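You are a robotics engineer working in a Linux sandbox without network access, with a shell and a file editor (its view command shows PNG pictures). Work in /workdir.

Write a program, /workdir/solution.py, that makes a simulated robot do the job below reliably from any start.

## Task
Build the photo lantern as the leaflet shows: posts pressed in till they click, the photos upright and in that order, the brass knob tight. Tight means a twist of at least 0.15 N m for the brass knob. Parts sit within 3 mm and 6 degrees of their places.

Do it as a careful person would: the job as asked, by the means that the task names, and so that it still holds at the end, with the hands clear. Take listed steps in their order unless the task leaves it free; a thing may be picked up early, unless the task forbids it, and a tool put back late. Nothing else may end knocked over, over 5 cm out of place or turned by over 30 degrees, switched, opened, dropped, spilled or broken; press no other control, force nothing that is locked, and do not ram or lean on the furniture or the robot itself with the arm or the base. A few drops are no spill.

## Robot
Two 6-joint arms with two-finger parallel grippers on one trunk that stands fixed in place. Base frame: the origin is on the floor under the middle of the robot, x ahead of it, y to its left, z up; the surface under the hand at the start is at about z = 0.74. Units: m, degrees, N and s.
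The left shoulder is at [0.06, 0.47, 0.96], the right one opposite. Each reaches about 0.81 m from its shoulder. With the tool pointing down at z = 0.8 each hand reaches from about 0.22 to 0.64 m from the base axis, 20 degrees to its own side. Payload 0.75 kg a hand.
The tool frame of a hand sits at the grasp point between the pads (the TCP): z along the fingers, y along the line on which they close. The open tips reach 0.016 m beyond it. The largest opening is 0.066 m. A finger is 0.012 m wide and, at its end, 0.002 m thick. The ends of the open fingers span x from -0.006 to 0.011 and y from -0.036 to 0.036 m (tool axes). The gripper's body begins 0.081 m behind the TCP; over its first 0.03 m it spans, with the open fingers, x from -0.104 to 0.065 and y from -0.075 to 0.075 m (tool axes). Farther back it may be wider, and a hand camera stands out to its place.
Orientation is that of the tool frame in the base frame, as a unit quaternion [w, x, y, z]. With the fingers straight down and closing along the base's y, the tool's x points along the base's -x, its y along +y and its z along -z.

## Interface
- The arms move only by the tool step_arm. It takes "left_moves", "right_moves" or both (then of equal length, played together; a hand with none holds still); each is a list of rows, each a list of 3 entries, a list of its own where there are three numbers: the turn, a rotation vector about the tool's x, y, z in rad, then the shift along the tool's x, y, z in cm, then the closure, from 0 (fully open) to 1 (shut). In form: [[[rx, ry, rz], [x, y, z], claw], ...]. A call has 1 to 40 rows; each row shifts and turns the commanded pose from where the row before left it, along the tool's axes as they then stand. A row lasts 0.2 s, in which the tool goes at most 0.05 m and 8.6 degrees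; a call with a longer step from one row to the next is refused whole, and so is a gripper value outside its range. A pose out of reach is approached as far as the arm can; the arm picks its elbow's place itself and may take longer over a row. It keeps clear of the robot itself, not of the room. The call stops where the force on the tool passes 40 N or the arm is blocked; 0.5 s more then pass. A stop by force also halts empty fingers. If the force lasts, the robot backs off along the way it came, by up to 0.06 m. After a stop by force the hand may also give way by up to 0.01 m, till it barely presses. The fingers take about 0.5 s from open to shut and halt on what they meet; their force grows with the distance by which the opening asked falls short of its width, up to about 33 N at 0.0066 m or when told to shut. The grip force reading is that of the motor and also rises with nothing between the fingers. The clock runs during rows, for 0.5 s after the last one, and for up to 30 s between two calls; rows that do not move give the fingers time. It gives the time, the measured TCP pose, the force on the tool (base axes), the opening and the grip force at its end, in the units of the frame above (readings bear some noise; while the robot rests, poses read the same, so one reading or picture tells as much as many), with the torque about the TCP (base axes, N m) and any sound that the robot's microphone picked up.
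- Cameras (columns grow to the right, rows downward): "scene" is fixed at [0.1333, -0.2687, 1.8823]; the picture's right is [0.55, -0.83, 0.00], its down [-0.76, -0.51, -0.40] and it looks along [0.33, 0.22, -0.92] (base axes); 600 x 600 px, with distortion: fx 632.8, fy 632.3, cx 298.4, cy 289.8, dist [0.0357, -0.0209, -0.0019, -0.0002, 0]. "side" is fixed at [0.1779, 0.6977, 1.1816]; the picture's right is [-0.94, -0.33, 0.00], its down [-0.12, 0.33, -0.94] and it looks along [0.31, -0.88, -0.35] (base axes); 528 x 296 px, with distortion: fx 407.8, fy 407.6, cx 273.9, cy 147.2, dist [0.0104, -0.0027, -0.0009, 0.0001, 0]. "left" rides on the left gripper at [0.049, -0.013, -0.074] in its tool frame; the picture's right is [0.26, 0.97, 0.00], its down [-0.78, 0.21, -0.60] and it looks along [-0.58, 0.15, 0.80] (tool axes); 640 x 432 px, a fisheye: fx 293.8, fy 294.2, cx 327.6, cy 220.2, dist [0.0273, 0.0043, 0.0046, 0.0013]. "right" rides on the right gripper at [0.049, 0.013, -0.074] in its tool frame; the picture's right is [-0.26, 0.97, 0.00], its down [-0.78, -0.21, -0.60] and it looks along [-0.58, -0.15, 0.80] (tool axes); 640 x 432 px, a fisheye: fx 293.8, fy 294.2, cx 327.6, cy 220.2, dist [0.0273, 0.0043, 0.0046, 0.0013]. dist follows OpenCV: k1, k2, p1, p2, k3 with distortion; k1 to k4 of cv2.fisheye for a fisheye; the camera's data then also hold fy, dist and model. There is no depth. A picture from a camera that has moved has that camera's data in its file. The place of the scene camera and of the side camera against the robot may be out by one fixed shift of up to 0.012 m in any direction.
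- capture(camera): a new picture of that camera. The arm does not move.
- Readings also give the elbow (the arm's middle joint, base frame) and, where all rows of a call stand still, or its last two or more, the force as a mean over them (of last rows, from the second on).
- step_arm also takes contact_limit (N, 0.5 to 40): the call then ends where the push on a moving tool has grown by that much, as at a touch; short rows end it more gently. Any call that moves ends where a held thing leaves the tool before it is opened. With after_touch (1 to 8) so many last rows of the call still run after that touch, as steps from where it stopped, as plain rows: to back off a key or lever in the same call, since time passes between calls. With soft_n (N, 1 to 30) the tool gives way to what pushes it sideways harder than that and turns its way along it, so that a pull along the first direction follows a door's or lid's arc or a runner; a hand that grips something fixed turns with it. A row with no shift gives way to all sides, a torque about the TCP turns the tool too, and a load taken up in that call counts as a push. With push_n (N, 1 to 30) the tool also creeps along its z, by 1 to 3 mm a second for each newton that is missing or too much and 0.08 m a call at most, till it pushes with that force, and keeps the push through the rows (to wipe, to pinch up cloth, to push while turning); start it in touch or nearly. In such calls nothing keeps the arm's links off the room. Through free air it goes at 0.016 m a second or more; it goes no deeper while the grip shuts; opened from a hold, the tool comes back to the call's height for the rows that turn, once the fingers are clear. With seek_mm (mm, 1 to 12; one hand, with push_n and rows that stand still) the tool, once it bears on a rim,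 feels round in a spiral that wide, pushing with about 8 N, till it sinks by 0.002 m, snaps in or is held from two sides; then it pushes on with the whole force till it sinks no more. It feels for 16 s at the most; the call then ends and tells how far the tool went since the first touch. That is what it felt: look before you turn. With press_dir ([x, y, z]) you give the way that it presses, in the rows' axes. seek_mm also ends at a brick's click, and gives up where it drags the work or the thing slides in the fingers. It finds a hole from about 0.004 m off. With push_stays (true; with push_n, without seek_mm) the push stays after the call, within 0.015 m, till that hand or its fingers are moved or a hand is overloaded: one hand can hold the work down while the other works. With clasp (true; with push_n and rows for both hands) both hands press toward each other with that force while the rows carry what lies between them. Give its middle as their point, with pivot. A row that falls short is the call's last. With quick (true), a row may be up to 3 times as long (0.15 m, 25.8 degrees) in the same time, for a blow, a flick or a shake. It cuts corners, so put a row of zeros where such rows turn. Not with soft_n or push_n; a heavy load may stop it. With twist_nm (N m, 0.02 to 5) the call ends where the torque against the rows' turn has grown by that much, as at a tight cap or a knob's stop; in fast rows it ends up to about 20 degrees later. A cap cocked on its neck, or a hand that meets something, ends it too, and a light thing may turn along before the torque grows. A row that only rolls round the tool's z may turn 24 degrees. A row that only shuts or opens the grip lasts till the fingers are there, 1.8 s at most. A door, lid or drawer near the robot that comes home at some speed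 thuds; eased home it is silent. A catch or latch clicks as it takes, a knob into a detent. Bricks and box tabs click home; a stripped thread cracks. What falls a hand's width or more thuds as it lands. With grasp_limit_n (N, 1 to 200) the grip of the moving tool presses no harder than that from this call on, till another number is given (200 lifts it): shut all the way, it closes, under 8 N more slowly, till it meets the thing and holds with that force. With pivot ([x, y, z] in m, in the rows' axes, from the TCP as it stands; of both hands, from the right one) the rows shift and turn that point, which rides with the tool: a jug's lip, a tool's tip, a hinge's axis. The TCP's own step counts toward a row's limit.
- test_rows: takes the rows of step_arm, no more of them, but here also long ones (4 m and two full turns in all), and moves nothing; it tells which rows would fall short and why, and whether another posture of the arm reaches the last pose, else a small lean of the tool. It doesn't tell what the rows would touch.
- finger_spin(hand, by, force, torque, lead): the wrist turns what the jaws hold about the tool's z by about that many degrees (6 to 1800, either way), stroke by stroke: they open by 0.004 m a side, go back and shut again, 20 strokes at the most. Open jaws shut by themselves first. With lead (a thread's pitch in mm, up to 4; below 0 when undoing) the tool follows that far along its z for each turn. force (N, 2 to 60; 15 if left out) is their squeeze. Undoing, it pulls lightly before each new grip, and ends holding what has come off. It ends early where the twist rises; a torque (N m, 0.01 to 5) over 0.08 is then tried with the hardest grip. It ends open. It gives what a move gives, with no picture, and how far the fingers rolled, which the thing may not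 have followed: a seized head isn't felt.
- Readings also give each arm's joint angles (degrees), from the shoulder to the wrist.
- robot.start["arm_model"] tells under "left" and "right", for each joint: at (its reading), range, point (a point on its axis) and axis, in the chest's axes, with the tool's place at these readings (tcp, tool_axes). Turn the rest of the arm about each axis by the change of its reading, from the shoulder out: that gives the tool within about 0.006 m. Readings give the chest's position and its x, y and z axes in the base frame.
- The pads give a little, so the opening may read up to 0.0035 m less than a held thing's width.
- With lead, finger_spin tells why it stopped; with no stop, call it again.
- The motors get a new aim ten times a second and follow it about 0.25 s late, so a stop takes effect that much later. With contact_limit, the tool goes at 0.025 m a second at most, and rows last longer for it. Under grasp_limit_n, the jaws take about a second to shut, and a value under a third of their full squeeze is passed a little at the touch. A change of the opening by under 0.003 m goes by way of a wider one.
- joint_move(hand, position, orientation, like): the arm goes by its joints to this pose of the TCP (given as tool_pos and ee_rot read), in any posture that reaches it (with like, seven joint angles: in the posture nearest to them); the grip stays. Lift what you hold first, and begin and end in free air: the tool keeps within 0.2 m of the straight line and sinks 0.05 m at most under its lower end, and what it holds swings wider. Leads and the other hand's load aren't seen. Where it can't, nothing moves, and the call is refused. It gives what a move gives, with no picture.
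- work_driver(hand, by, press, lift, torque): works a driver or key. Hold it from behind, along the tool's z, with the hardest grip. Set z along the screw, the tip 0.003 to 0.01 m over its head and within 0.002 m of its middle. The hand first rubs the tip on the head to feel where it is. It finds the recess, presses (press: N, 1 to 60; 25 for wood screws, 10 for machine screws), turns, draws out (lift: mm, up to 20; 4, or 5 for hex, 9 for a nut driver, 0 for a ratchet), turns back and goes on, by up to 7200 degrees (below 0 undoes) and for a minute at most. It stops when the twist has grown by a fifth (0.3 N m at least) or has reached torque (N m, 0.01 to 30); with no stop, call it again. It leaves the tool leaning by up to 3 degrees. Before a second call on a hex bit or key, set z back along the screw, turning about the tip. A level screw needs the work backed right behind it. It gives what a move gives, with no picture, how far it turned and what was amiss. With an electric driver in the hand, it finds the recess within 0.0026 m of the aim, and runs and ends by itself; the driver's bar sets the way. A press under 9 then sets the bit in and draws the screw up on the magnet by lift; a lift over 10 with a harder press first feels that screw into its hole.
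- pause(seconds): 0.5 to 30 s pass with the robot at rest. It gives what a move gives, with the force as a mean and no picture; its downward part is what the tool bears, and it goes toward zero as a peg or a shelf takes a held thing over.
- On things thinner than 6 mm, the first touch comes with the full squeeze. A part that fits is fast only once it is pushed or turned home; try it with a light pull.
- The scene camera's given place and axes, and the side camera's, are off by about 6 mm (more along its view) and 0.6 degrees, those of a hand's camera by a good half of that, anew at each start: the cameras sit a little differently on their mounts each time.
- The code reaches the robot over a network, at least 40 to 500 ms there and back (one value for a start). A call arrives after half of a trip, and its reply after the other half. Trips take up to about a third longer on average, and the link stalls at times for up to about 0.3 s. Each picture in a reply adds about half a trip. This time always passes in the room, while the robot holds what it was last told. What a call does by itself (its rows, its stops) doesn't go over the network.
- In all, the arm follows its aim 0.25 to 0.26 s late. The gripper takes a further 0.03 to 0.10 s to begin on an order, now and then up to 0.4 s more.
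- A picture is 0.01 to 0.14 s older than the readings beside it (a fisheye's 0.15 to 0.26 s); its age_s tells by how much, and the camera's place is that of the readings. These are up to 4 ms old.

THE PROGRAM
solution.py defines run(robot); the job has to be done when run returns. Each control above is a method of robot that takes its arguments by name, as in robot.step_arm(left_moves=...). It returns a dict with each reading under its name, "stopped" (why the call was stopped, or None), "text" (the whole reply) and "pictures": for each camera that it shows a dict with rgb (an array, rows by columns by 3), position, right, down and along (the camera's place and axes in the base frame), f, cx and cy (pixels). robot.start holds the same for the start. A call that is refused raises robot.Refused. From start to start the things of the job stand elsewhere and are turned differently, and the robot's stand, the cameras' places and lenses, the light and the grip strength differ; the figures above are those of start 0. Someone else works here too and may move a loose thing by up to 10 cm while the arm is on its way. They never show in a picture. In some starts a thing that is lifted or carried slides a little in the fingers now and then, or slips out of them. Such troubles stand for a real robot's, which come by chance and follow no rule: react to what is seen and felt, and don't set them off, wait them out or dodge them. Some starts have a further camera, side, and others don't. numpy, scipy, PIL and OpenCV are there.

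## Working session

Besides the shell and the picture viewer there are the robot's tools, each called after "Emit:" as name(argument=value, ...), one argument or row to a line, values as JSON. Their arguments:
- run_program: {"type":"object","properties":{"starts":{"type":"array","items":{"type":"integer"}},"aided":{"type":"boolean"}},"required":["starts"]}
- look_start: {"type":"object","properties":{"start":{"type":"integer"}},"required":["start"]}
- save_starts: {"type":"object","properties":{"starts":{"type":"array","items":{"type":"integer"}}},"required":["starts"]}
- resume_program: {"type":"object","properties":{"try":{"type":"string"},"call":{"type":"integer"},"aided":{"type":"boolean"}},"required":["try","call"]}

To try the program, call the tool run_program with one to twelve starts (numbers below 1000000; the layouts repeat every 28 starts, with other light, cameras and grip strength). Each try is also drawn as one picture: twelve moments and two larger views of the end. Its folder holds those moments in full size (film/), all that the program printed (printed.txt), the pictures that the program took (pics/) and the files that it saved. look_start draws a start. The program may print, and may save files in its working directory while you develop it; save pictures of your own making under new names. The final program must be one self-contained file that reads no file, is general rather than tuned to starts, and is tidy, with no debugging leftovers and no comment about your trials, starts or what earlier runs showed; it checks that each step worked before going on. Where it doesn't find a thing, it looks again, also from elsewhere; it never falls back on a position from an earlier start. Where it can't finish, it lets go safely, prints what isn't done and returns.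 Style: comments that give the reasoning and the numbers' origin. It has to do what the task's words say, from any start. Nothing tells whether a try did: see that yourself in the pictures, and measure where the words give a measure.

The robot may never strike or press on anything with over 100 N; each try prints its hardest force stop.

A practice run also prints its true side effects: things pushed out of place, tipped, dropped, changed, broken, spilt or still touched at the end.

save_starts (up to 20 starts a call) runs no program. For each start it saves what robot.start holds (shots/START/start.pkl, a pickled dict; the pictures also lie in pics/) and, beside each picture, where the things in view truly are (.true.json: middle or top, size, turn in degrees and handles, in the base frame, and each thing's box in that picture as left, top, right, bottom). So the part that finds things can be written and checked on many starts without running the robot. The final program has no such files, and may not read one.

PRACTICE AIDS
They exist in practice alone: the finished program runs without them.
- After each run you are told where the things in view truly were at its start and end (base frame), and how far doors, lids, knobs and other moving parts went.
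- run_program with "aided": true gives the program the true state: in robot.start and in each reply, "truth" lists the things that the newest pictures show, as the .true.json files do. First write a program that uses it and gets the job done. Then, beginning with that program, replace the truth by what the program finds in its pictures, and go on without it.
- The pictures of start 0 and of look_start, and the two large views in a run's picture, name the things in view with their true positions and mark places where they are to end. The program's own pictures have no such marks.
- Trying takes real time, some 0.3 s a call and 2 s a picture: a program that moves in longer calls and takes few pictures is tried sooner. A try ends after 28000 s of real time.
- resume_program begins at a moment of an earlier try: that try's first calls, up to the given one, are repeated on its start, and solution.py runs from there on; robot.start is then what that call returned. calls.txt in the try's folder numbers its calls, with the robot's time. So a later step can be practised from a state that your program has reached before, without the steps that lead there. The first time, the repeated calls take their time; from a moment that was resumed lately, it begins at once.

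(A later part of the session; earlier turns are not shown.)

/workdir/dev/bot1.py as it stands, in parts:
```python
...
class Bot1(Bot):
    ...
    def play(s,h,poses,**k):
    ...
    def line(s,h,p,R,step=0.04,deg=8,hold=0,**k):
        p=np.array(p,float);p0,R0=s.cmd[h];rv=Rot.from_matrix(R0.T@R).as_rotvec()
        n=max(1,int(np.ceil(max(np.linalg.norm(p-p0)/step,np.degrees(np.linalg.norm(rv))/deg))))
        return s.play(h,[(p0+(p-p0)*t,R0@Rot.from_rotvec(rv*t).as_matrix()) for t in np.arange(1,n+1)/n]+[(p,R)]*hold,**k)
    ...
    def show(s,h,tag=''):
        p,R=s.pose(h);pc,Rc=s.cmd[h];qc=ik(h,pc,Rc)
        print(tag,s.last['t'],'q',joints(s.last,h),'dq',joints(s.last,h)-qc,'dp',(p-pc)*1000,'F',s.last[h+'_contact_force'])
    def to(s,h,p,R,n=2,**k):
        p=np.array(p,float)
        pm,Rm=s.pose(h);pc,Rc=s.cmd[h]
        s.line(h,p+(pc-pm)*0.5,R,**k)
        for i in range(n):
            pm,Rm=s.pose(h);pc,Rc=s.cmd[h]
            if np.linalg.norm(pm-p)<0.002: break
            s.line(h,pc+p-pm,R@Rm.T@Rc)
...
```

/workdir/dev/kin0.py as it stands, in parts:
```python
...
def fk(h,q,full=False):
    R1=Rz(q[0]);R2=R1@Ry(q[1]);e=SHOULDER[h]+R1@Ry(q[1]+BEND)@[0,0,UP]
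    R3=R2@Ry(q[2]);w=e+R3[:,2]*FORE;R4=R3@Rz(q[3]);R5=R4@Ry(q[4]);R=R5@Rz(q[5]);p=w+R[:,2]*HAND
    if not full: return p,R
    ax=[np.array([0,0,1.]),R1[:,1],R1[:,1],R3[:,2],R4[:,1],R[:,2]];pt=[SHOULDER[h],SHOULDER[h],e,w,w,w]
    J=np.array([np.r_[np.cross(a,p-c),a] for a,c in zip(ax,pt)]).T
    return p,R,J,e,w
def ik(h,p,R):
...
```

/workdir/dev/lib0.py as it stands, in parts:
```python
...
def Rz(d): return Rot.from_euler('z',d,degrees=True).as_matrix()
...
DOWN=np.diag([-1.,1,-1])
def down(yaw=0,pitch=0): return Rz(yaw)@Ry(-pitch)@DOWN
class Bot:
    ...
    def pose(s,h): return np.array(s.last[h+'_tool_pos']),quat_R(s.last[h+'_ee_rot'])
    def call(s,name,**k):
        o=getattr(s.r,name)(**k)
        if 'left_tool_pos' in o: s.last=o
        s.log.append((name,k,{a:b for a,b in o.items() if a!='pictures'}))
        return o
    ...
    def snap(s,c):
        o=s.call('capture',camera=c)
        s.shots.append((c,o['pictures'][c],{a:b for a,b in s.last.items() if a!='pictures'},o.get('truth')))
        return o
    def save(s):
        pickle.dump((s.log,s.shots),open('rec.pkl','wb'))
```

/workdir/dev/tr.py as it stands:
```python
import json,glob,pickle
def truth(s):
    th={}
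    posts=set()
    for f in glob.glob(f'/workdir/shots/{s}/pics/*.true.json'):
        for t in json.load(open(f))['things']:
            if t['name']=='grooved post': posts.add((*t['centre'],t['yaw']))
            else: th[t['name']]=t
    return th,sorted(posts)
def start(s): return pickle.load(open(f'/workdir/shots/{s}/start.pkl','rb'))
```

```bash
cd /workdir && ls runs/005_start35/pics/*left.png && python3 dev/mont.py tmp/a.png 2 1 $(ls runs/005_start35/pics/*left.png | sed -n 5,8p) && python3 - <<'E'
import sys;sys.path.insert(0,'dev')
from tr import *
import numpy as np
for s in range(28):
    th,p=truth(s);d=start(s)
    def g(k):
        for n,t in th.items():
            if n.endswith(k): return '%s(%.3f %.3f %4d)'%(k[:3],*t['centre'][:2],(t['yaw']+45)%90-45) if k in('base','deck','roof') else '%s(%.3f %.3f)'%(k[:3],*t['centre'][:2])
        return '-'
    print(s,*[g(k) for k in ('board','base','deck','roof','cowl','knob','votive')],np.round(d['pictures']['scene']['position'],1),'side' in d['pictures'] and np.round(d['pictures']['side']['position'],1))
E
```

```text
runs/005_start35/pics/000_left.png
runs/005_start35/pics/110_left.png
runs/005_start35/pics/114_left.png
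runs/005_start35/pics/117_left.png
runs/005_start35/pics/121_left.png
runs/005_start35/pics/124_left.png
runs/005_start35/pics/128_left.png
runs/005_start35/pics/131_left.png
runs/005_start35/pics/135_left.png
runs/005_start35/pics/139_left.png
runs/005_start35/pics/143_left.png
runs/005_start35/pics/148_left.png
0 boa(0.470 -0.035) bas(0.547 -0.025   43) dec(0.366 0.113  -15) roo(0.370 -0.245    0) cow(0.412 -0.377) kno(0.390 -0.153) vot(0.590 -0.426) [ 0.1 -0.3  1.9] [0.2 0.7 1.2]
1 boa(0.456 0.064) bas(0.565 0.069   -1) dec(0.382 0.324  -24) roo(0.342 -0.056   -9) cow(0.400 -0.203) kno(0.482 -0.123) vot(0.477 -0.267) [0.5 0.2 1.7] [ 0.  -1.   1.3]
2 boa(0.460 -0.041) bas(0.519 -0.018  -13) dec(0.340 0.126    3) roo(0.464 -0.188   12) cow(0.387 -0.037) kno(0.540 -0.290) vot(0.300 -0.082) [ 0.1 -0.5  1.8] [0.3 0.7 1.2]
3 boa(0.470 -0.035) bas(0.510 -0.035    0) dec(0.343 0.126   -4) roo(0.404 -0.354    0) cow(0.502 -0.172) kno(0.313 -0.081) vot(0.599 -0.429) [ 0.1 -0.4  1.9] [-0.3  0.4  1.3]
4 boa(0.465 0.012) bas(0.380 -0.016  -23) dec(0.343 0.175   -7) roo(0.368 -0.200    1) cow(0.587 -0.016) kno(0.359 -0.304) vot(0.550 -0.132) [ 0.2 -0.4  1.9] [-0.1  1.   1.4]
5 - bas(0.413 0.067    6) dec(0.378 0.274   39) roo(0.475 -0.098  -43) cow(0.544 -0.249) kno(0.321 -0.142) vot(0.407 -0.357) [0.1 0.3 2. ] [-0.1  1.   1.2]
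6 - bas(0.338 0.059   -6) dec(0.333 0.257  -19) roo(0.299 -0.222  -38) cow(0.698 -0.263) kno(0.562 0.008) vot(0.339 -0.073) [ 0.1 -0.2  1.8] [0.3 0.7 1.3]
7 boa(0.420 0.015) bas(0.410 0.006    5) dec(0.339 0.253   29) roo(0.349 -0.313  -22) cow(0.279 -0.188) kno(0.510 -0.380) vot(0.362 -0.152) [ 0.4 -0.2  1.8] [0.  0.7 1.3]
8 boa(0.470 0.015) bas(0.355 0.048   -2) dec(0.377 0.297  -17) roo(0.339 -0.091    0) cow(0.486 0.052) kno(0.361 -0.260) vot(0.541 -0.112) [ 0.2 -0.5  1.8] [ 0.  -1.1  1.1]
9 - bas(0.359 -0.031  -17) dec(0.389 0.139  -15) roo(0.512 -0.351    5) cow(0.620 -0.404) kno(0.406 -0.360) vot(0.337 -0.146) [ 0.1 -0.3  2.2] [0.1 0.7 1.1]
10 boa(0.420 -0.035) bas(0.328 -0.117  -12) dec(0.320 0.101    8) roo(0.321 -0.324   24) cow(0.477 -0.199) kno(0.491 -0.091) vot(0.561 0.011) [0.3 0.  1.8] [ 0.  -0.8  1.2]
11 boa(0.468 0.006) bas(0.537 0.004  -42) dec(0.362 0.264   11) roo(0.347 -0.220  -23) cow(0.333 0.045) kno(0.487 -0.343) vot(0.321 -0.106) [ 0.1 -0.3  2.1] [ 0.2 -0.8  1.1]
12 boa(0.420 0.065) bas(0.460 0.065    0) dec(0.363 0.311    7) roo(0.318 -0.209    0) cow(0.348 0.132) kno(0.340 -0.064) vot(0.423 -0.166) [ 0.1 -0.3  2. ] [0.  0.7 1.2]
13 boa(0.470 -0.035) bas(0.371 0.116   -5) dec(0.385 0.286   22) roo(0.423 -0.310  -23) cow(0.517 -0.191) kno(0.336 -0.033) vot(0.399 -0.028) [ 0.1 -0.4  1.8] [-0.2  0.5  1.3]
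14 boa(0.470 0.065) bas(0.372 0.059   20) dec(0.404 0.310  -13) roo(0.343 -0.189   16) cow(0.466 -0.208) kno(0.468 -0.060) vot(0.631 -0.308) [ 0.1 -0.4  1.9] [0.2 0.8 1.2]
15 - bas(0.461 -0.047    2) dec(0.336 0.386  -45) roo(0.343 -0.184   10) cow(0.277 0.159) kno(0.312 0.060) vot(0.489 0.261) [ 0.1 -0.3  1.9] [0.  0.9 1.1]
16 boa(0.420 -0.085) bas(0.409 -0.101  -15) dec(0.345 0.149   40) roo(0.308 -0.394   15) cow(0.278 -0.169) kno(0.414 -0.389) vot(0.416 -0.304) [ 0.4 -0.3  1.8] [ 0.2 -0.9  1.2]
17 - bas(0.547 -0.027  -13) dec(0.363 0.219    7) roo(0.346 -0.287    4) cow(0.483 -0.401) kno(0.339 -0.091) vot(0.418 -0.118) [-0.1 -0.4  2.2] [-0.1  1.   1.3]
18 - bas(0.407 -0.028  -43) dec(0.359 0.133   -2) roo(0.359 -0.293    2) cow(0.712 -0.364) kno(0.476 -0.359) vot(0.624 0.021) [ 0.1 -0.1  2.1] [ 0.5 -1.1  1.3]
19 - bas(0.510 0.000  -14) dec(0.339 0.140   28) roo(0.441 -0.357    3) cow(0.276 -0.030) kno(0.268 -0.113) vot(0.326 -0.264) [ 0.1 -0.3  1.9] [0.4 0.8 1.1]
20 - bas(0.383 -0.056   26) dec(0.403 0.163  -19) roo(0.361 -0.226   -2) cow(0.464 -0.281) kno(0.304 -0.340) vot(0.539 -0.386) [ 0.  -0.2  2. ] [ 0.6 -1.1  1.3]
21 boa(0.463 -0.033) bas(0.540 -0.016    7) dec(0.377 0.287   40) roo(0.340 0.029   31) cow(0.330 -0.273) kno(0.426 -0.100) vot(0.362 -0.168) [ 0.1 -0.2  2.1] [0.2 0.8 1.2]
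22 boa(0.470 -0.035) bas(0.560 -0.042   38) dec(0.399 0.253  -13) roo(0.335 -0.111   -1) cow(0.638 -0.434) kno(0.442 -0.193) vot(0.539 0.156) [ 0.1 -0.1  1.9] [ 0.  -1.1  1.1]
23 boa(0.420 0.015) bas(0.341 0.081   -9) dec(0.321 0.243   14) roo(0.458 -0.312   -5) cow(0.361 -0.311) kno(0.671 -0.230) vot(0.324 -0.078) [ 0.2 -0.2  1.8] [ 0.1 -0.8  1.1]
24 - bas(0.360 0.091  -19) dec(0.391 0.376  -40) roo(0.362 -0.091    9) cow(0.732 -0.273) kno(0.473 -0.148) vot(0.518 -0.329) [ 0.2 -0.4  1.9] [0.3 0.9 1.1]
25 - bas(0.505 0.013  -19) dec(0.354 0.345   -6) roo(0.340 -0.198    0) cow(0.343 0.077) kno(0.283 -0.010) vot(0.283 -0.291) [ 0.1 -0.4  1.9] [0.3 0.8 1.2]
26 boa(0.420 0.015) bas(0.416 -0.012    2) dec(0.343 0.308  -38) roo(0.425 -0.158  -29) cow(0.351 -0.301) kno(0.669 -0.252) vot(0.302 0.072) [ 0.2 -0.4  2.3] [0.1 0.8 1.1]
27 boa(0.466 0.011) bas(0.373 -0.078   -5) dec(0.366 0.219    1) roo(0.403 -0.217    9) cow(0.612 -0.008) kno(0.527 -0.112) vot(0.417 0.056) [ 0.2 -0.4  1.9] [0.3 0.8 1.2]
```

View /workdir/tmp/a.png

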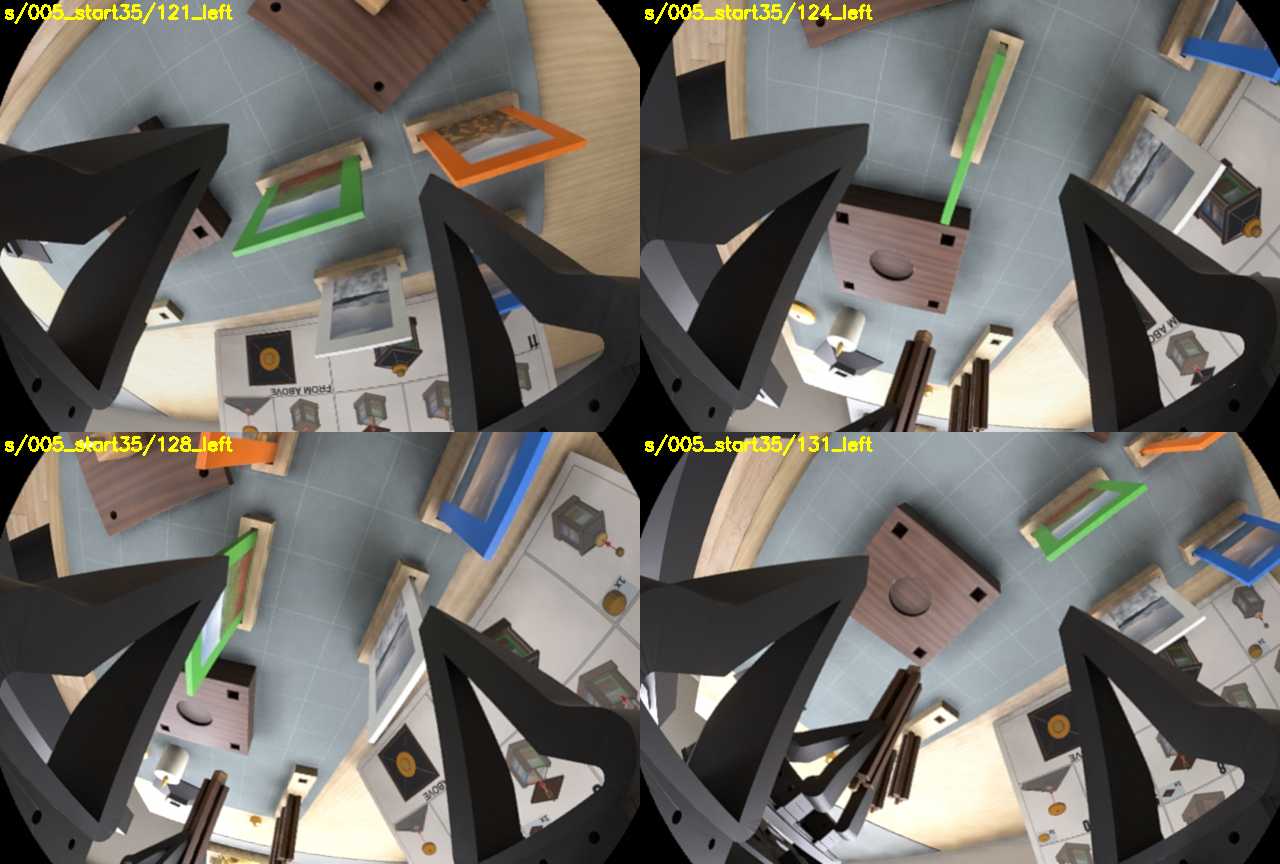

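```bash
cd /workdir && cat dev/lib0.py dev/kin0.py dev/bot1.py > solution.py && cat >> solution.py <<'E'
def extra(o):
    return [l for l in o['text'].split('\n') if not l.startswith(('left_','right_','chest','t:'))]
def run(robot):
    b=Bot1(robot);t0=time.time()
    try:
        L,Rr='left','right'
        o=b.call('joint_move',hand=L,position=[0.30,0.40,1.02],orientation=[0,0,1,0]);b.cmd[L]=(np.array([0.30,0.40,1.02]),DOWN)
        o=b.call('joint_move',hand=Rr,position=[0.30,-0.40,1.02],orientation=[0,0,1,0]);b.cmd[Rr]=(np.array([0.30,-0.40,1.02]),DOWN)
        b.claw[Rr]=.8
        b.to(Rr,[.44,-.03,.88],down(40,30),n=0);b.show(Rr)
        qc=ik(Rr,*b.cmd[Rr])
        for k in range(3):
            b.play(Rr,[b.cmd[Rr]]*3);b.show(Rr,'hold')
        for d in [.2]*14+[-.2]*14:
            qc=qc+d*np.array([1,-1,1,1,1,1]);b.play(Rr,[fk(Rr,qc)]);b.show(Rr,'step%.1f'%d)
        for k in range(3):
            b.call('pause',seconds=2);b.show(Rr,'pause')
        for k in range(6):
            b.line(Rr,b.cmd[Rr][0]+[0,0,.00001],b.cmd[Rr][1]);b.show(Rr,'tiny')
        b.to(Rr,[.50,.0,.86],down(40,35),n=1)
        b.claw[Rr]=1
        o=b.line(Rr,b.cmd[Rr][0]+[0,0,-.13],b.cmd[Rr][1],step=.005,contact_limit=6);b.show(Rr,'touch');print(extra(o),b.pose(Rr)[0])
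        p,R=b.pose(Rr);b.cmd[Rr]=(p,R)
        b.play(Rr,[b.cmd[Rr]]*3);b.show(Rr,'hold')
        for k in range(8):
            b.line(Rr,b.cmd[Rr][0]+[0,0,.005],b.cmd[Rr][1]);b.show(Rr,'up')
            if b.pose(Rr)[0][2]>p[2]+.008: break
        b.snap(Rr)
        for k in range(10):
            b.line(Rr,b.cmd[Rr][0]+[-.01,0,0],b.cmd[Rr][1],step=.005);b.show(Rr,'drag')
        b.snap(Rr)
        b.line(Rr,b.cmd[Rr][0]+[.01,0,.1],b.cmd[Rr][1]);b.show(Rr)
        o=b.call('test_rows',right_moves=[[[0,0,0],[0,0,40],1]]);print(o)
        print('real',time.time()-t0)
    finally: b.save()
E
```

```text
(no output)
```

Emit:
run_program(
  starts=[35,7],
  aided=true,
)

```text
start 35: the program ran to its end; ended at 76 s after 66 calls; force stops 0; side effects: none; picture: runs/006_start35/film.png
truly, at the start (base frame, m): weighted lantern base middle [0.41, 0.006, 0.764], turned -175.0 degrees; flameless votive middle [0.362, -0.152, 0.782], turned -175.0 degrees; spring photo middle [0.442, 0.165, 0.799], turned -90.0 degrees; summer photo middle [0.557, 0.29, 0.799], turned -90.0 degrees; autumn photo middle [0.442, 0.29, 0.799], turned -90.0 degrees; winter photo middle [0.557, 0.165, 0.799], turned -90.0 degrees; roof deck middle [0.339, 0.253, 0.78], turned -151.0 degrees; pitched roof middle [0.349, -0.313, 0.766], turned -112.0 degrees; roof cowl middle [0.279, -0.188, 0.755], turned -28.0 degrees; grooved post middle [0.555, -0.11, 0.812], turned -90.0 degrees; grooved post middle [0.555, -0.17, 0.812], turned -90.0 degrees; grooved post middle [0.555, -0.23, 0.812], turned -90.0 degrees; grooved post middle [0.555, -0.29, 0.812], turned -90.0 degrees; brass knob middle [0.51, -0.38, 0.75], turned -132.0 degrees; yellow baby t-shirt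 middle [0.503, -0.878, 0.765], its own corners (two of the hem, then the upper outer ends) [[0.459, -0.857, 0.746], [0.491, -0.861, 0.747], [0.441, -0.848, 0.748], [0.534, -0.932, 0.746]], the middle of its top edge [0.511, -0.809, 0.747], 28% lying open; linen basket middle [0.495, -0.87, 0.757], turned -90.0 degrees
truly, at the end (base frame, m): weighted lantern base middle [0.401, 0.005, 0.764], turned -176.0 degrees; flameless votive middle [0.362, -0.152, 0.782], turned -175.0 degrees; spring photo middle [0.442, 0.165, 0.799], turned -90.0 degrees; summer photo middle [0.557, 0.29, 0.799], turned -90.0 degrees; autumn photo middle [0.442, 0.29, 0.799], turned -90.0 degrees; winter photo middle [0.557, 0.165, 0.799], turned -90.0 degrees; roof deck middle [0.339, 0.253, 0.78], turned -151.0 degrees; pitched roof middle [0.349, -0.313, 0.766], turned -112.0 degrees; roof cowl middle [0.279, -0.188, 0.755], turned -29.0 degrees; grooved post middle [0.555, -0.11, 0.812], turned -90.0 degrees; grooved post middle [0.555, -0.17, 0.812], turned -90.0 degrees; grooved post middle [0.555, -0.23, 0.812], turned -90.0 degrees; grooved post middle [0.555, -0.29, 0.812], turned -90.0 degrees; brass knob middle [0.51, -0.38, 0.75], turned -132.0 degrees; lantern project board middle [0.42, 0.015, 0.751], turned -90.0 degrees; lantern leaflet middle [0.727, 0.131, 0.873], turned -93.0 degrees
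 'row 1 (row 1: joint 2 at its end (1 is at the shoulder); short by 0.206 m and 0.0 degrees; no clear posture reaches the last pose from here)', 'truth': [{'name': 'weighted lantern base', 'centre': [0.401, 0.005, 0.764], 'size': [0.12, 0.12, 0.03], 'yaw': -176.0, 'tilt': 0, 'foot_top_z': [0.749, 0.779]}, {'name': 'flameless votive', 'centre': [0.362, -0.152, 0.782], 'size': [0.04, 0.04, 0.066], 'yaw': -175.0, 'tilt': 0, 'foot_top_z': [0.749, 0.815]}, {'name': 'spring photo', 'centre': [0.442, 0.165, 0.799], 'size': [0.078, 0.004, 0.1], 'yaw': -90.0, 'tilt': 3, 'foot_top_z': [0.749, 0.849]}, {'name': 'summer photo', 'centre': [0.557, 0.29, 0.799], 'size': [0.078, 0.004, 0.1], 'yaw': -90.0, 'tilt': 3, 'foot_top_z': [0.749, 0.849]}, {'name': 'autumn photo', 'centre': [0.442, 0.29, 0.799], 'size': [0.078, 0.004, 0.1], 'yaw': -90.0, 'tilt': 3, 'foot_top_z': [0.749, 0.849]}, {'name': 'winter photo', 'centre': [0.557, 0.165, 0.799], 'size': [0.078, 0.004, 0.1], 'yaw': -90.0, 'tilt': 3, 'foot_top_z': [0.749, 0.849]}, {'name': 'roof deck', 'centre': [0.339, 0.253, 0.78], 'size': [0.12, 0.12, 0.062], 'yaw': -151.0, 'tilt': 0, 'foot_top_z': [0.749, 0.811]}, {'name': 'pitched roof', 'centre': [0.349, -0.313, 0.766], 'size': [0.104, 0.104, 0.034], 'yaw': -112.0, 'tilt': 0, 'foot_top_z': [0.749, 0.783]}, {'name': 'roof cowl', 'centre': [0.279, -0.188, 0.755], 'size': [0.052, 0.049, 0.012], 'yaw': -29.0, 'tilt': 0, 'foot_top_z': [0.749, 0.761]}, {'name': 'grooved post', 'centre': [0.555, -0.11, 0.812], 'size': [0.02, 0.02, 0.124], 'yaw': -90.0, 'tilt': 0, 'foot_top_z': [0.75, 0.874]}, {'name': 'grooved post', 'centre': [0.555, -0.17, 0.812], 'size': [0.02, 0.02, 0.124], 'yaw': -90.0, 'tilt': 0, 'foot_top_z': [0.75, 0.874]}, {'name': 'grooved post', 'centre': [0.555, -0.23, 0.812], 'size':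 [0.02, 0.02, 0.124], 'yaw': -90.0, 'tilt': 0, 'foot_top_z': [0.75, 0.874]}, {'name': 'grooved post', 'centre': [0.555, -0.29, 0.812], 'size': [0.02, 0.02, 0.124], 'yaw': -90.0, 'tilt': 0, 'foot_top_z': [0.75, 0.874]}, {'name': 'brass knob', 'centre': [0.51, -0.38, 0.75], 'size': [0.026, 0.026, 0.021], 'yaw': -132.0, 'tilt': 0, 'foot_top_z': [0.74, 0.761]}, {'name': 'lantern project board', 'centre': [0.42, 0.015, 0.751], 'size': [0.7, 0.35, 0.023], 'yaw': -90.0, 'tilt': 0, 'foot_top_z': [0.74, 0.763]}, {'name': 'lantern leaflet', 'centre': [0.727, 0.131, 0.873], 'size': [0.42, 0.193, 0.265], 'yaw': -93.0, 'tilt': 0, 'foot_top_z': [0.74, 1.005]}], 'pictures': {}}
real 105.9568121433258

start 7: the program ran to its end; ended at 89 s after 66 calls; force stops 0; side effects: none; picture: runs/006_start7/film.png
truly, at the start (base frame, m): weighted lantern base middle [0.41, 0.006, 0.764], turned -175.0 degrees; flameless votive middle [0.362, -0.152, 0.782], turned -175.0 degrees; spring photo middle [0.442, 0.165, 0.799], turned -90.0 degrees; summer photo middle [0.557, 0.29, 0.799], turned -90.0 degrees; autumn photo middle [0.442, 0.29, 0.799], turned -90.0 degrees; winter photo middle [0.557, 0.165, 0.799], turned -90.0 degrees; roof deck middle [0.339, 0.253, 0.78], turned -151.0 degrees; pitched roof middle [0.349, -0.313, 0.766], turned -112.0 degrees; roof cowl middle [0.279, -0.188, 0.755], turned -28.0 degrees; grooved post middle [0.555, -0.11, 0.812], turned -90.0 degrees; grooved post middle [0.555, -0.17, 0.812], turned -90.0 degrees; grooved post middle [0.555, -0.23, 0.812], turned -90.0 degrees; grooved post middle [0.555, -0.29, 0.812], turned -90.0 degrees; brass knob middle [0.51, -0.38, 0.75], turned -132.0 degrees; lantern project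 board middle [0.42, 0.015, 0.751], turned -90.0 degrees
truly, at the end (base frame, m): weighted lantern base middle [0.403, 0.005, 0.764], turned -176.0 degrees; flameless votive middle [0.362, -0.152, 0.782], turned -175.0 degrees; spring photo middle [0.442, 0.165, 0.799], turned -90.0 degrees; summer photo middle [0.557, 0.29, 0.799], turned -90.0 degrees; autumn photo middle [0.442, 0.29, 0.799], turned -90.0 degrees; winter photo middle [0.557, 0.165, 0.799], turned -90.0 degrees; roof deck middle [0.339, 0.253, 0.78], turned -151.0 degrees; pitched roof middle [0.349, -0.313, 0.766], turned -112.0 degrees; roof cowl middle [0.279, -0.188, 0.755], turned -29.0 degrees; grooved post middle [0.555, -0.11, 0.812], turned -90.0 degrees; grooved post middle [0.555, -0.17, 0.812], turned -90.0 degrees; grooved post middle [0.555, -0.23, 0.812], turned -90.0 degrees; grooved post middle [0.555, -0.29, 0.812], turned -90.0 degrees; brass knob middle [0.51, -0.38, 0.75], turned -132.0 degrees; lantern project board middle [0.42, 0.015, 0.751], turned -90.0 degrees; lantern leaflet middle [0.727, 0.131, 0.873], turned -93.0 degrees
 'row 1 (row 1: joint 2 at its end (1 is at the shoulder); short by 0.21 m and 0.0 degrees; no clear posture reaches the last pose from here)', 'truth': [{'name': 'weighted lantern base', 'centre': [0.403, 0.005, 0.764], 'size': [0.12, 0.12, 0.03], 'yaw': -176.0, 'tilt': 0, 'foot_top_z': [0.749, 0.779]}, {'name': 'flameless votive', 'centre': [0.362, -0.152, 0.782], 'size': [0.04, 0.04, 0.066], 'yaw': -175.0, 'tilt': 0, 'foot_top_z': [0.749, 0.815]}, {'name': 'spring photo', 'centre': [0.442, 0.165, 0.799], 'size': [0.078, 0.004, 0.1], 'yaw': -90.0, 'tilt': 3, 'foot_top_z': [0.749, 0.849]}, {'name': 'summer photo', 'centre': [0.557, 0.29, 0.799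], 'size': [0.078, 0.004, 0.1], 'yaw': -90.0, 'tilt': 3, 'foot_top_z': [0.749, 0.849]}, {'name': 'autumn photo', 'centre': [0.442, 0.29, 0.799], 'size': [0.078, 0.004, 0.1], 'yaw': -90.0, 'tilt': 3, 'foot_top_z': [0.749, 0.849]}, {'name': 'winter photo', 'centre': [0.557, 0.165, 0.799], 'size': [0.078, 0.004, 0.1], 'yaw': -90.0, 'tilt': 3, 'foot_top_z': [0.749, 0.849]}, {'name': 'roof deck', 'centre': [0.339, 0.253, 0.78], 'size': [0.12, 0.12, 0.062], 'yaw': -151.0, 'tilt': 0, 'foot_top_z': [0.749, 0.811]}, {'name': 'pitched roof', 'centre': [0.349, -0.313, 0.766], 'size': [0.104, 0.104, 0.034], 'yaw': -112.0, 'tilt': 0, 'foot_top_z': [0.749, 0.783]}, {'name': 'roof cowl', 'centre': [0.279, -0.188, 0.755], 'size': [0.052, 0.049, 0.012], 'yaw': -29.0, 'tilt': 0, 'foot_top_z': [0.749, 0.761]}, {'name': 'grooved post', 'centre': [0.555, -0.11, 0.812], 'size': [0.02, 0.02, 0.124], 'yaw': -90.0, 'tilt': 0, 'foot_top_z': [0.75, 0.874]}, {'name': 'grooved post', 'centre': [0.555, -0.17, 0.812], 'size': [0.02, 0.02, 0.124], 'yaw': -90.0, 'tilt': 0, 'foot_top_z': [0.75, 0.874]}, {'name': 'grooved post', 'centre': [0.555, -0.23, 0.812], 'size': [0.02, 0.02, 0.124], 'yaw': -90.0, 'tilt': 0, 'foot_top_z': [0.75, 0.874]}, {'name': 'grooved post', 'centre': [0.555, -0.29, 0.812], 'size': [0.02, 0.02, 0.124], 'yaw': -90.0, 'tilt': 0, 'foot_top_z': [0.75, 0.874]}, {'name': 'brass knob', 'centre': [0.51, -0.38, 0.75], 'size': [0.026, 0.026, 0.021], 'yaw': -132.0, 'tilt': 0, 'foot_top_z': [0.74, 0.761]}, {'name': 'lantern project board', 'centre': [0.42, 0.015, 0.751], 'size': [0.7, 0.35, 0.023], 'yaw': -90.0, 'tilt': 0, 'foot_top_z': [0.74, 0.763]}, {'name': 'lantern leaflet', 'centre': [0.727, 0.131, 0.873], 'size': [0.42, 0.193, 0.265], 'yaw': -93.0, 'tilt': 0, 'foot_top_z': [0.74, 1.005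]}], 'pictures': {}}
real 120.72630882263184
```

```bash
cd /workdir; ls -la --time-style=full-iso runs/*/printed.txt
```

```text
-rw-r--r-- 1 agent agent  4449 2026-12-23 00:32:56.123037985 +0000 runs/003_start0/printed.txt
-rw-r--r-- 1 agent agent 11427 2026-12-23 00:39:05.516870926 +0000 runs/004_start0/printed.txt
-rw-r--r-- 1 agent agent  1353 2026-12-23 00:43:17.318014828 +0000 runs/005_start35/printed.txt
-rw-r--r-- 1 agent agent 10832 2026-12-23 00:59:10.788921762 +0000 runs/006_start35/printed.txt
-rw-r--r-- 1 agent agent 10869 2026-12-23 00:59:25.556922385 +0000 runs/006_start7/printed.txt
```

```bash
cd /workdir && head -60 runs/006_start35/printed.txt | cut -c1-330 | grep -v truth | sed 's/  */ /g'; sed -n 39,58p runs/006_start7/printed.txt | cut -c1-330 | sed 's/  */ /g'
```

```text
 6.5 q [51.2 32.9 83.1 -9.7 36.6 18.1] dq [ 0.05 0.52 0.59 -0.22 0.64 0.72] dp [ -3.15 -4.75 -10.1 ] F [-2.0, -4.2, 0.3]
hold 7.8 q [51.2 33.3 82.4 -9.6 36.6 17.7] dq [ 0.05 0.92 -0.11 -0.12 0.64 0.32] dp [-2.05 -2.45 -9.9 ] F [-3.7, -3.1, 0.5]
hold 9.1 q [51.2 33.3 82.4 -9.6 36.6 17.7] dq [ 0.05 0.92 -0.11 -0.12 0.64 0.32] dp [-1.85 -2.15 -9.7 ] F [-2.4, -3.2, 0.8]
hold 10.4 q [51.2 33.4 82.3 -9.6 36.6 17.7] dq [ 0.05 1.02 -0.21 -0.12 0.64 0.32] dp [-1.75 -2.05 -9.6 ] F [-1.6, -1.7, 0.9]
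step0.2 11.2 q [51.2 33.4 82.4 -9.4 36.5 17.7] dq [-0.15 1.22 -0.31 -0.12 0.34 0.12] dp [ 0.51 -1.77 -10.34] F [0.8, 0.3, 0.2]
step0.2 12.1 q [51.5 33.4 82.6 -9.4 36.5 17.8] dq [-0.05 1.42 -0.31 -0.32 0.14 0.02] dp [ 0.58 -1.57 -12.09] F [2.4, 2.3, 1.1]
step0.2 13.0 q [51.6 33.3 83. -9. 36.6 17.9] dq [-0.15 1.52 -0.11 -0.12 0.04 -0.08] dp [ -0.05 -2.46 -15.23] F [1.6, 3.0, -0.1]
step0.2 13.9 q [51.9 33.3 83.4 -9. 36.6 18.2] dq [-0.05 1.72 0.09 -0.32 -0.16 0.02] dp [ -0.47 -2.84 -17.67] F [2.0, 2.5, 0.2]
step0.2 14.8 q [52.1 33.3 83.6 -8.6 36.6 18.3] dq [-0.05 1.92 0.09 -0.12 -0.36 -0.08] dp [ -0.89 -2.71 -19.62] F [1.2, 3.9, -1.8]
step0.2 15.7 q [52.2 33.3 83.9 -8.3 36.8 18.4] dq [-0.15 2.12 0.19 -0.02 -0.36 -0.18] dp [ -0.31 -3.66 -21.76] F [2.6, 3.6, -1.6]
step0.2 16.6 q [52.5 33.2 84. -8.3 37.3 18.6] dq [-0.05 2.22 0.09 -0.22 -0.06 -0.18] dp [ -1.42 -3.49 -22.9 ] F [1.6, 3.3, -0.9]
step0.2 17.4 q [52.6 33.2 84. -7.8 37.4 18.6] dq [-0.15 2.42 -0.11 0.08 -0.16 -0.38] dp [ -0.84 -2.82 -23.65] F [3.8, 3.5, -0.8]
step0.2 18.3 q [52.7 33.1 84.3 -7.2 37.6 18.7] dq [-0.25 2.52 -0.01 0.48 -0.16 -0.48] dp [ -1.24 -3.63 -24.99] F [3.1, 4.0, -1.7]
step0.2 19.2 q [53. 32.9 84.6 -7.7 37.9 19.1] dq [-0.15 2.52 0.09 -0.22 -0.06 -0.28] dp [ -1.05 -4.13 -25.04] F [3.6, 3.5, -1.4]
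step0.2 20.1 q [53.2 32.8 84.7 -7.1 38.3 19.3] dq [-0.15 2.62 -0.01 0.18 0.14 -0.28] dp [ -1.45 -4.11 -25.38] F [2.3, 3.4, -1.6]
step0.2 21.0 q [53.4 32.3 85.1 -7.1 38.3 19.5] dq [-0.15 2.32 0.19 -0.02 -0.06 -0.28] dp [ -1.45 -4.18 -24.22] F [2.0, 4.2, -1.0]
step0.2 21.8 q [53.6 32.3 85.2 -6.6 38.4 19.6] dq [-0.15 2.52 0.09 0.28 -0.16 -0.38] dp [ -1.35 -3.64 -25.07] F [2.2, 3.0, -1.2]
step0.2 22.7 q [53.7 32.1 85.3 -6.6 38.4 19.6] dq [-0.25 2.52 -0.01 0.08 -0.36 -0.58] dp [ -0.04 -3.38 -24.42] F [2.9, 4.8, -1.6]
step-0.2 23.7 q [53.8 32.1 85.3 -6.6 38.5 19.6] dq [ 0.05 2.32 0.19 0.28 -0.06 -0.38] dp [ -3.75 -3.14 -23.87] F [0.8, 1.5, -1.4]
step-0.2 24.5 q [53.6 32.1 85.3 -6.7 38.4 19.4] dq [ 0.05 2.12 0.39 0.38 0.04 -0.38] dp [ -4.65 -3.68 -23.32] F [1.4, 1.5, -1.0]
step-0.2 25.4 q [53.4 32.1 85.3 -6.7 38.4 19.2] dq [ 0.05 1.92 0.59 0.58 0.24 -0.38] dp [ -5.25 -4.61 -22.48] F [1.5, 0.5, -0.6]
step-0.2 26.3 q [53.2 32. 85.3 -6.9 38.2 19.2] dq [ 0.05 1.62 0.79 0.58 0.24 -0.18] dp [ -5.85 -4.93 -21.64] F [-0.4, -0.6, -1.3]
step-0.2 27.2 q [53. 32. 84.8 -7.3 38.2 18.9] dq [ 0.05 1.42 0.49 0.38 0.44 -0.28] dp [ -4.64 -4.63 -18.49] F [-1.4, -2.1, -0.8]
step-0.2 28.1 q [52.9 32.1 84.5 -7.5 38.3 19. ] dq [0.15 1.32 0.39 0.38 0.74 0.02] dp [ -5.14 -3.82 -16.05] F [-3.5, -2.2, -0.4]
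step-0.2 28.9 q [52.8 32.1 84.4 -8.1 38. 19. ] dq [ 0.25 1.12 0.49 -0.02 0.64 0.22] dp [ -5.32 -3.89 -15.2 ] F [-1.9, -1.7, 0.3]
step-0.2 29.8 q [52.5 32.1 84.2 -8.1 37.9 18.9] dq [0.15 0.92 0.49 0.18 0.74 0.32] dp [ -4.81 -4.16 -13.36] F [-3.7, -2.1, -0.2]
step-0.2 30.7 q [52.1 32.1 84.1 -7.8 37.5 17.8] dq [-0.05 0.72 0.59 0.68 0.54 -0.58] dp [ -3.89 -4.61 -11.82] F [-2.8, -3.2, 0.0]
step-0.2 31.6 q [52.1 32.1 83.8 -8.3 37.5 17.8] dq [ 0.15 0.52 0.49 0.38 0.74 -0.38] dp [-4.67 -3.54 -9.87] F [-3.4, -3.7, 0.8]
step-0.2 32.5 q [51.9 32.2 83.7 -8.7 37.2 17.8] dq [ 0.15 0.42 0.59 0.18 0.64 -0.18] dp [-4.85 -3.36 -8.83] F [-2.3, -3.1, 0.4]
step-0.2 33.4 q [51.7 32.4 83.3 -8.7 37.2 17.6] dq [ 0.15 0.42 0.39 0.38 0.84 -0.18] dp [-4.62 -3.07 -8.69] F [-3.4, -3.0, 0.1]
step-0.2 34.3 q [51.5 32.5 83.3 -9.2 36.6 17.6] dq [0.15 0.32 0.59 0.08 0.44 0.02] dp [-4.09 -2.87 -8.14] F [-1.8, -2.4, 1.6]
step-0.2 35.2 q [51.3 32.9 82.9 -9.2 36.6 17.5] dq [0.15 0.52 0.39 0.28 0.64 0.12] dp [-4.55 -3.05 -9.5 ] F [-3.1, -4.4, 0.1]
pause 37.8 q [51.3 33. 82.8 -9.2 36.6 17.5] dq [0.15 0.62 0.29 0.28 0.64 0.12] dp [-3.85 -2.65 -9.3 ] F [-2.8, -3.9, 1.0]
pause 40.5 q [51.2 33. 82.7 -9.2 36.6 17.5] dq [0.05 0.62 0.19 0.28 0.64 0.12] dp [-3.45 -2.45 -9.1 ] F [-2.5, -2.3, 0.8]
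pause 43.2 q [51.2 33.1 82.6 -9.2 36.6 17.5] dq [0.05 0.72 0.09 0.28 0.64 0.12] dp [-2.95 -2.15 -9.1 ] F [-1.5, -0.9, 1.2]
tiny 44.1 q [51.2 33.1 82.6 -9.2 36.6 17.5] dq [0.05 0.72 0.1 0.28 0.64 0.12] dp [-2.85 -2.05 -9.11] F [-1.3, -3.1, 0.7]
tiny 45.0 q [51.2 33.1 82.6 -9.2 36.6 17.5] dq [0.05 0.72 0.1 0.28 0.64 0.12] dp [-2.85 -2.05 -9.12] F [-2.3, -1.5, 0.7]
tiny 45.9 q [51.2 33.1 82.6 -9.2 36.6 17.5] dq [0.05 0.72 0.1 0.28 0.64 0.12] dp [-2.75 -2.05 -9.13] F [-2.0, -1.1, 1.4]
tiny 46.7 q [51.2 33.1 82.5 -9.2 36.6 17.5] dq [ 0.05 0.72 -0. 0.28 0.64 0.12] dp [-2.65 -1.95 -9.24] F [-1.4, -2.1, -0.1]
tiny 47.6 q [51.2 33.1 82.5 -9.1 36.6 17.5] dq [ 0.05 0.72 -0. 0.38 0.63 0.12] dp [-2.65 -2.05 -9.25] F [-1.7, -1.6, 1.2]
tiny 48.5 q [51.2 33.2 82.5 -9.1 36.6 17.4] dq [ 0.05 0.82 -0. 0.38 0.63 0.02] dp [-2.55 -2.05 -9.36] F [0.0, -1.1, 0.5]
!! stopped in row 22 (right hand): the force on the tool changed by as much as was asked; the commanded pose now lies on the row's line, as far along as the tool got []
touch 55.5 q [ 48.1 53.8 68.3 -12.5 22.7 18.5] dq [ 0.02 -3.43 0.83 1.7 3.4 -1.53] dp [-1.28 -1.82 26.62] F [2.2, 0.7, 1.4]
["right joints allow a turn about the tool's z of: [160.0, -190.0]", "stopped in row 22 (right hand): the force on the tool changed by as much as was asked; the commanded pose now lies on the row's line, as far along as the tool got"] [0.5 0. 0.77]
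hold 56.8 q [ 48.1 53.7 68.3 -12.5 22.9 18.4] dq [-0.02 -0.08 -0.02 0.11 0.19 -0.24] dp [-0.1 -0.3 0.1] F [0.1, -1.6, 1.0]
up 57.7 q [ 48.1 53.7 68.3 -12.4 23. 18.3] dq [-0.02 0.51 -0.13 -0.04 -0.18 -0.07] dp [-0.2 -0.5 -4.9] F [4.4, 3.8, 0.9]
up 58.5 q [ 48.1 53.6 68.3 -12.1 23.7 18. ] dq [-0.02 0.99 -0.21 0.02 0.03 -0.11] dp [-1.2 -1.6 -9.3] F [4.0, 3.9, -0.8]
up 59.4 q [ 48.1 53.4 68.3 -11.7 24.4 17.3] dq [-0.02 1.36 -0.28 0.18 0.24 -0.55] dp [ -2.2 -2.7 -13.6] F [3.0, 3.8, -2.1]
up 60.3 q [ 48.1 53. 68.3 -11.5 24.9 17.1] dq [-0.02 1.52 -0.32 0.15 0.24 -0.5 ] dp [ -2.4 -2.9 -15.4] F [3.3, 3.4, -2.2]
up 61.2 q [ 48.1 52.5 68.3 -11.3 25.4 16.9] dq [-0.02 1.58 -0.35 0.13 0.22 -0.45] dp [ -2.1 -2.8 -15.6] F [3.1, 2.7, -2.5]
drag 62.8 q [ 48.9 51.2 70.6 -12.7 24.9 18.8] dq [-0.03 1.53 -0.61 0.42 0.84 -0.86] dp [ -1.8 -3.2 -14.7] F [4.4, 5.6, -1.6]
drag 64.0 q [ 49.3 49.8 72.9 -14.6 23.7 21.2] dq [-0.46 1.32 -0.73 0.35 0.67 -0.94] dp [ 2.8 -5.3 -11.6] F [6.1, 4.8, -1.5]
drag 65.3 q [ 49.7 48.4 75.2 -16.8 22.6 23.9] dq [-0.92 1.05 -0.73 0.13 0.5 -0.88] dp [ 7. -6.9 -7.8] F [9.7, 5.1, -1.5]
drag 66.6 q [ 50.3 46.9 77.6 -19. 21.6 26.6] dq [-1.19 0.62 -0.52 0.05 0.34 -0.98] dp [ 9.7 -8.6 -4.8] F [10.5, 5.9, -1.3]
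drag 67.9 q [ 51.3 45.6 79.5 -21.1 21. 29.2] dq [-1.09 0.34 -0.7 0.21 0.48 -1.35] dp [10.5 -6.6 -0.4] F [6.0, 1.2, 2.4]
drag 69.2 q [ 52.5 44.4 82.1 -24.1 19.9 33. ] dq [-0.81 0.11 -0.1 -0.4 0.04 -0.67] dp [ 7.2 -5.2 0.1] F [5.0, 3.9, 0.7]
drag 70.4 q [ 53.5 43.5 83.8 -26.9 19.4 36.6] dq [-0.75 0.14 -0.3 -0.69 0.1 -0.34] dp [ 7.4 -4.5 0.1] F [7.3, 3.3, 1.5]
drag 71.7 q [ 54.6 42.5 85.9 -29.6 18.9 40.1] dq [-0.62 0.03 -0.02 -0.79 0.08 -0.22] dp [ 6.2 -4.1 0.4] F [4.4, 2.9, 1.8]
drag 73.1 q [ 55.9 42.1 87.5 -31.9 18.6 43.4] dq [-0.31 0.48 -0.16 -0.4 0.16 -0.41] dp [ 2.6 -2.9 -4.4] F [3.2, 4.6, -0.4]
drag 74.4 q [ 56.7 41.2 89.3 -35. 18.2 47.2] dq [-0.52 0.39 -0.02 -0.77 0.05 -0.17] dp [ 4.4 -4.7 -4.1] F [4.3, 4.5, 0.0]
tiny 54.5 q [51. 32.9 82.7 -9.1 36.6 16.9] dq [-0.08 0.66 -0.09 0.35 0.79 -0.41] dp [-1.5 -2.7 -8.04] F [-1.2, -1.5, -0.2]
tiny 55.5 q [51. 32.9 82.7 -9.1 36.6 16.9] dq [-0.08 0.66 -0.08 0.35 0.79 -0.41] dp [-1.4 -2.6 -8.15] F [-0.9, -1.8, 0.2]
tiny 56.6 q [51. 33. 82.7 -9.1 36.6 16.9] dq [-0.08 0.76 -0.08 0.35 0.79 -0.41] dp [-1.4 -2.6 -8.16] F [-1.9, -0.7, 1.1]
!! stopped in row 22 (right hand): the force on the tool changed by as much as was asked; the commanded pose now lies on the row's line, as far along as the tool got []
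touch 64.2 q [ 48.3 54. 68.2 -13.8 22.1 19.7] dq [-0.01 -3.56 1.26 0.79 2.52 -0.69] dp [-0. -1.6 27.42] F [1.5, 2.5, 2.3]
["right joints allow a turn about the tool's z of: [150.0, -190.0]", "stopped in row 22 (right hand): the force on the tool changed by as much as was asked; the commanded pose now lies on the row's line, as far along as the tool got"] [0.51 0. 0.77]
hold 65.7 q [ 48.3 53.9 68.1 -13.8 22.4 19.7] dq [-0.01 -0.1 -0.09 0. 0.39 -0.09] dp [-0.2 -0.4 0.1] F [2.7, 1.2, 2.1]
up 66.8 q [ 48.3 53.9 68.1 -13.7 22.7 19.8] dq [-0.01 0.49 -0.2 -0.18 0.22 0.31] dp [-0.3 -0.8 -4.8] F [4.0, 2.3, 0.5]
up 67.8 q [ 48.3 53.8 68.1 -13.3 23.3 19.2] dq [-0.01 0.97 -0.29 -0.05 0.34 0. ] dp [-1.2 -2. -9.4] F [3.8, 3.2, -2.0]
up 68.9 q [ 48.3 53.5 68.3 -12.7 23.8 18.4] dq [-0.01 1.25 -0.16 0.28 0.36 -0.51] dp [ -2.9 -2.9 -13.5] F [4.4, 5.5, -2.0]
up 70.0 q [ 48.3 52.9 68.6 -12.4 23.9 18.2] dq [-0.01 1.21 0.08 0.32 -0.04 -0.43] dp [ -3. -2.7 -13.9] F [4.0, 3.7, -2.8]
up 71.1 q [ 48.3 52.4 68.6 -12. 24.6 17.6] dq [-0.01 1.27 0.05 0.47 0.15 -0.75] dp [ -3.5 -2.8 -15.2] F [2.6, 2.5, -2.8]
drag 73.1 q [ 49. 51.3 70.7 -13.4 24. 19.5] dq [-0.12 1.42 -0.4 0.88 0.65 -1.28] dp [ -1.9 -3.7 -15.4] F [3.8, 4.5, -1.9]
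drag 74.6 q [ 49.5 49.9 73. -15.6 22.9 22.1] dq [-0.46 1.2 -0.52 0.64 0.55 -1.28] dp [ 2.1 -4.8 -11.3] F [6.8, 4.6, -1.3]
drag 76.1 q [ 50. 48.4 75.3 -17.8 22. 25. ] dq [-0.81 0.82 -0.51 0.56 0.56 -1.16] dp [ 5.6 -6.5 -7. ] F [9.3, 4.8, -1.6]
drag 77.5 q [ 50.5 47.1 77.7 -20.3 20.8 28. ] dq [-1.19 0.59 -0.29 0.32 0.17 -1.11] dp [ 9.3 -8.2 -4.4] F [10.6, 5.3, -1.0]
drag 79.0 q [ 51.6 45.8 79.6 -22.8 20.2 31. ] dq [-0.99 0.31 -0.47 0.23 0.28 -1.23] dp [ 8.7 -5.4 -0.4] F [5.3, 3.1, 1.1]
drag 80.5 q [ 52.8 44.7 81.6 -25.2 19.4 34.3] dq [-0.71 0.18 -0.46 0.37 0.1 -1.2 ] dp [ 7.1 -4.1 -0.2] F [5.3, 3.6, 3.6]
drag 82.0 q [ 53.8 43.8 83.5 -28. 19. 37.8] dq [-0.66 0.2 -0.46 0.22 0.23 -1.11] dp [ 6.8 -3.6 0. ] F [4.7, 2.1, 4.2]
drag 83.5 q [ 54.6 42.9 85.3 -30.4 18.5 40.9] dq [-0.82 0.18 -0.47 0.56 0.16 -1.53] dp [ 7.6 -3.9 0.2] F [5.0, 3.0, 2.2]
```

```bash
cd /workdir && cat dev/lib0.py dev/kin0.py dev/bot1.py > solution.py && cat >> solution.py <<'E'
def run(robot):
    b=Bot1(robot);t0=time.time();rec=[]
    H=('left','right')
    def both(tag,targets,hold=0):
        k={}
        for h in H:
            p,R=targets[h];p0,R0=b.cmd[h]
            k[h+'_moves']=[[list(Rot.from_matrix(R0.T@R).as_rotvec()),list(R0.T@(p-p0)*100),.8]]+[[[0,0,0],[0,0,0],.8]]*hold;b.cmd[h]=(p,R)
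        o=b.call('step_arm',**k)
        rec.append((tag,dict(b.cmd),{a:c for a,c in o.items() if a not in('pictures','truth','text')}))
    try:
        for h,s in zip(H,(1,-1)):
            b.call('joint_move',hand=h,position=[0.30,0.40*s,1.02],orientation=[0,0,1,0]);b.cmd[h]=(np.array([0.30,0.40*s,1.02]),DOWN);b.claw[h]=.8
            b.line(h,[.47,.12*s,.98],down(-40*s,30),hold=2)
        T={h:Rz(-40*s)@[0,1,0] for h,s in zip(H,(1,-1))};Rd={h:Rz(-40*s)@[1,0,0] for h,s in zip(H,(1,-1))};V={h:np.array([0,0,-1.]) for h in H}
        def sweep(tag,D,mm,n,hold=0):
            for i in range(n): both(tag,{h:(b.cmd[h][0]+D[h]*mm/1000,b.cmd[h][1]) for h in H},hold)
        sweep('t3',T,3,8);sweep('t1',T,1,10);sweep('t1h',T,1,10,1);sweep('t.3',T,.3,10);sweep('t.1',T,.09,10);sweep('t-.3',T,-.3,16);sweep('t-3h',T,-3,8,1)
        sweep('r-1',Rd,-1,20);sweep('r1',Rd,1,20);sweep('v2',V,2,12)
        for j,d,n in ((2,.2,12),(2,-.2,12),(1,-.3,10),(1,.3,10),(4,.15,8),(4,-.15,8)):
            for i in range(n): both('j%d %.2f'%(j,d),{h:fk(h,ik(h,*b.cmd[h])+np.eye(6)[j]*d) for h in H})
        print('real',time.time()-t0)
    finally: pickle.dump(rec,open('rec.pkl','wb'))
E
```

```text
(no output)
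```

Emit:
run_program(
  starts=[7],
)

```text
start 7: the program ran to its end; ended at 213 s after 188 calls; force stops 0; side effects: none; picture: runs/007_start7/film.png
truly, at the start (base frame, m): weighted lantern base middle [0.41, 0.006, 0.764], turned -175.0 degrees; flameless votive middle [0.362, -0.152, 0.782], turned -175.0 degrees; spring photo middle [0.442, 0.165, 0.799], turned -90.0 degrees; summer photo middle [0.557, 0.29, 0.799], turned -90.0 degrees; autumn photo middle [0.442, 0.29, 0.799], turned -90.0 degrees; winter photo middle [0.557, 0.165, 0.799], turned -90.0 degrees; roof deck middle [0.339, 0.253, 0.78], turned -151.0 degrees; pitched roof middle [0.349, -0.313, 0.766], turned -112.0 degrees; roof cowl middle [0.279, -0.188, 0.755], turned -28.0 degrees; grooved post middle [0.555, -0.11, 0.812], turned -90.0 degrees; grooved post middle [0.555, -0.17, 0.812], turned -90.0 degrees; grooved post middle [0.555, -0.23, 0.812], turned -90.0 degrees; grooved post middle [0.555, -0.29, 0.812], turned -90.0 degrees; brass knob middle [0.51, -0.38, 0.75], turned -132.0 degrees; lantern project board middle [0.42, 0.015, 0.751], turned -90.0 degrees
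truly, at the end (base frame, m): weighted lantern base middle [0.41, 0.006, 0.764], turned -175.0 degrees; flameless votive middle [0.362, -0.152, 0.782], turned -175.0 degrees; spring photo middle [0.442, 0.165, 0.799], turned -90.0 degrees; summer photo middle [0.557, 0.29, 0.799], turned -90.0 degrees; autumn photo middle [0.442, 0.29, 0.799], turned -90.0 degrees; winter photo middle [0.557, 0.165, 0.799], turned -90.0 degrees; roof deck middle [0.339, 0.253, 0.78], turned -151.0 degrees; pitched roof middle [0.349, -0.313, 0.766], turned -112.0 degrees; roof cowl middle [0.279, -0.188, 0.755], turned -28.0 degrees; grooved post middle [0.555, -0.11, 0.812], turned -90.0 degrees; grooved post middle [0.555, -0.17, 0.812], turned -90.0 degrees; grooved post middle [0.555, -0.23, 0.812], turned -90.0 degrees; grooved post middle [0.555, -0.29, 0.812], turned -90.0 degrees; brass knob middle [0.51, -0.38, 0.75], turned -132.0 degrees; lantern project board middle [0.42, 0.015, 0.751], turned -90.0 degrees; lantern leaflet middle [0.727, 0.131, 0.873], turned -93.0 degrees
real 211.0035285949707
```

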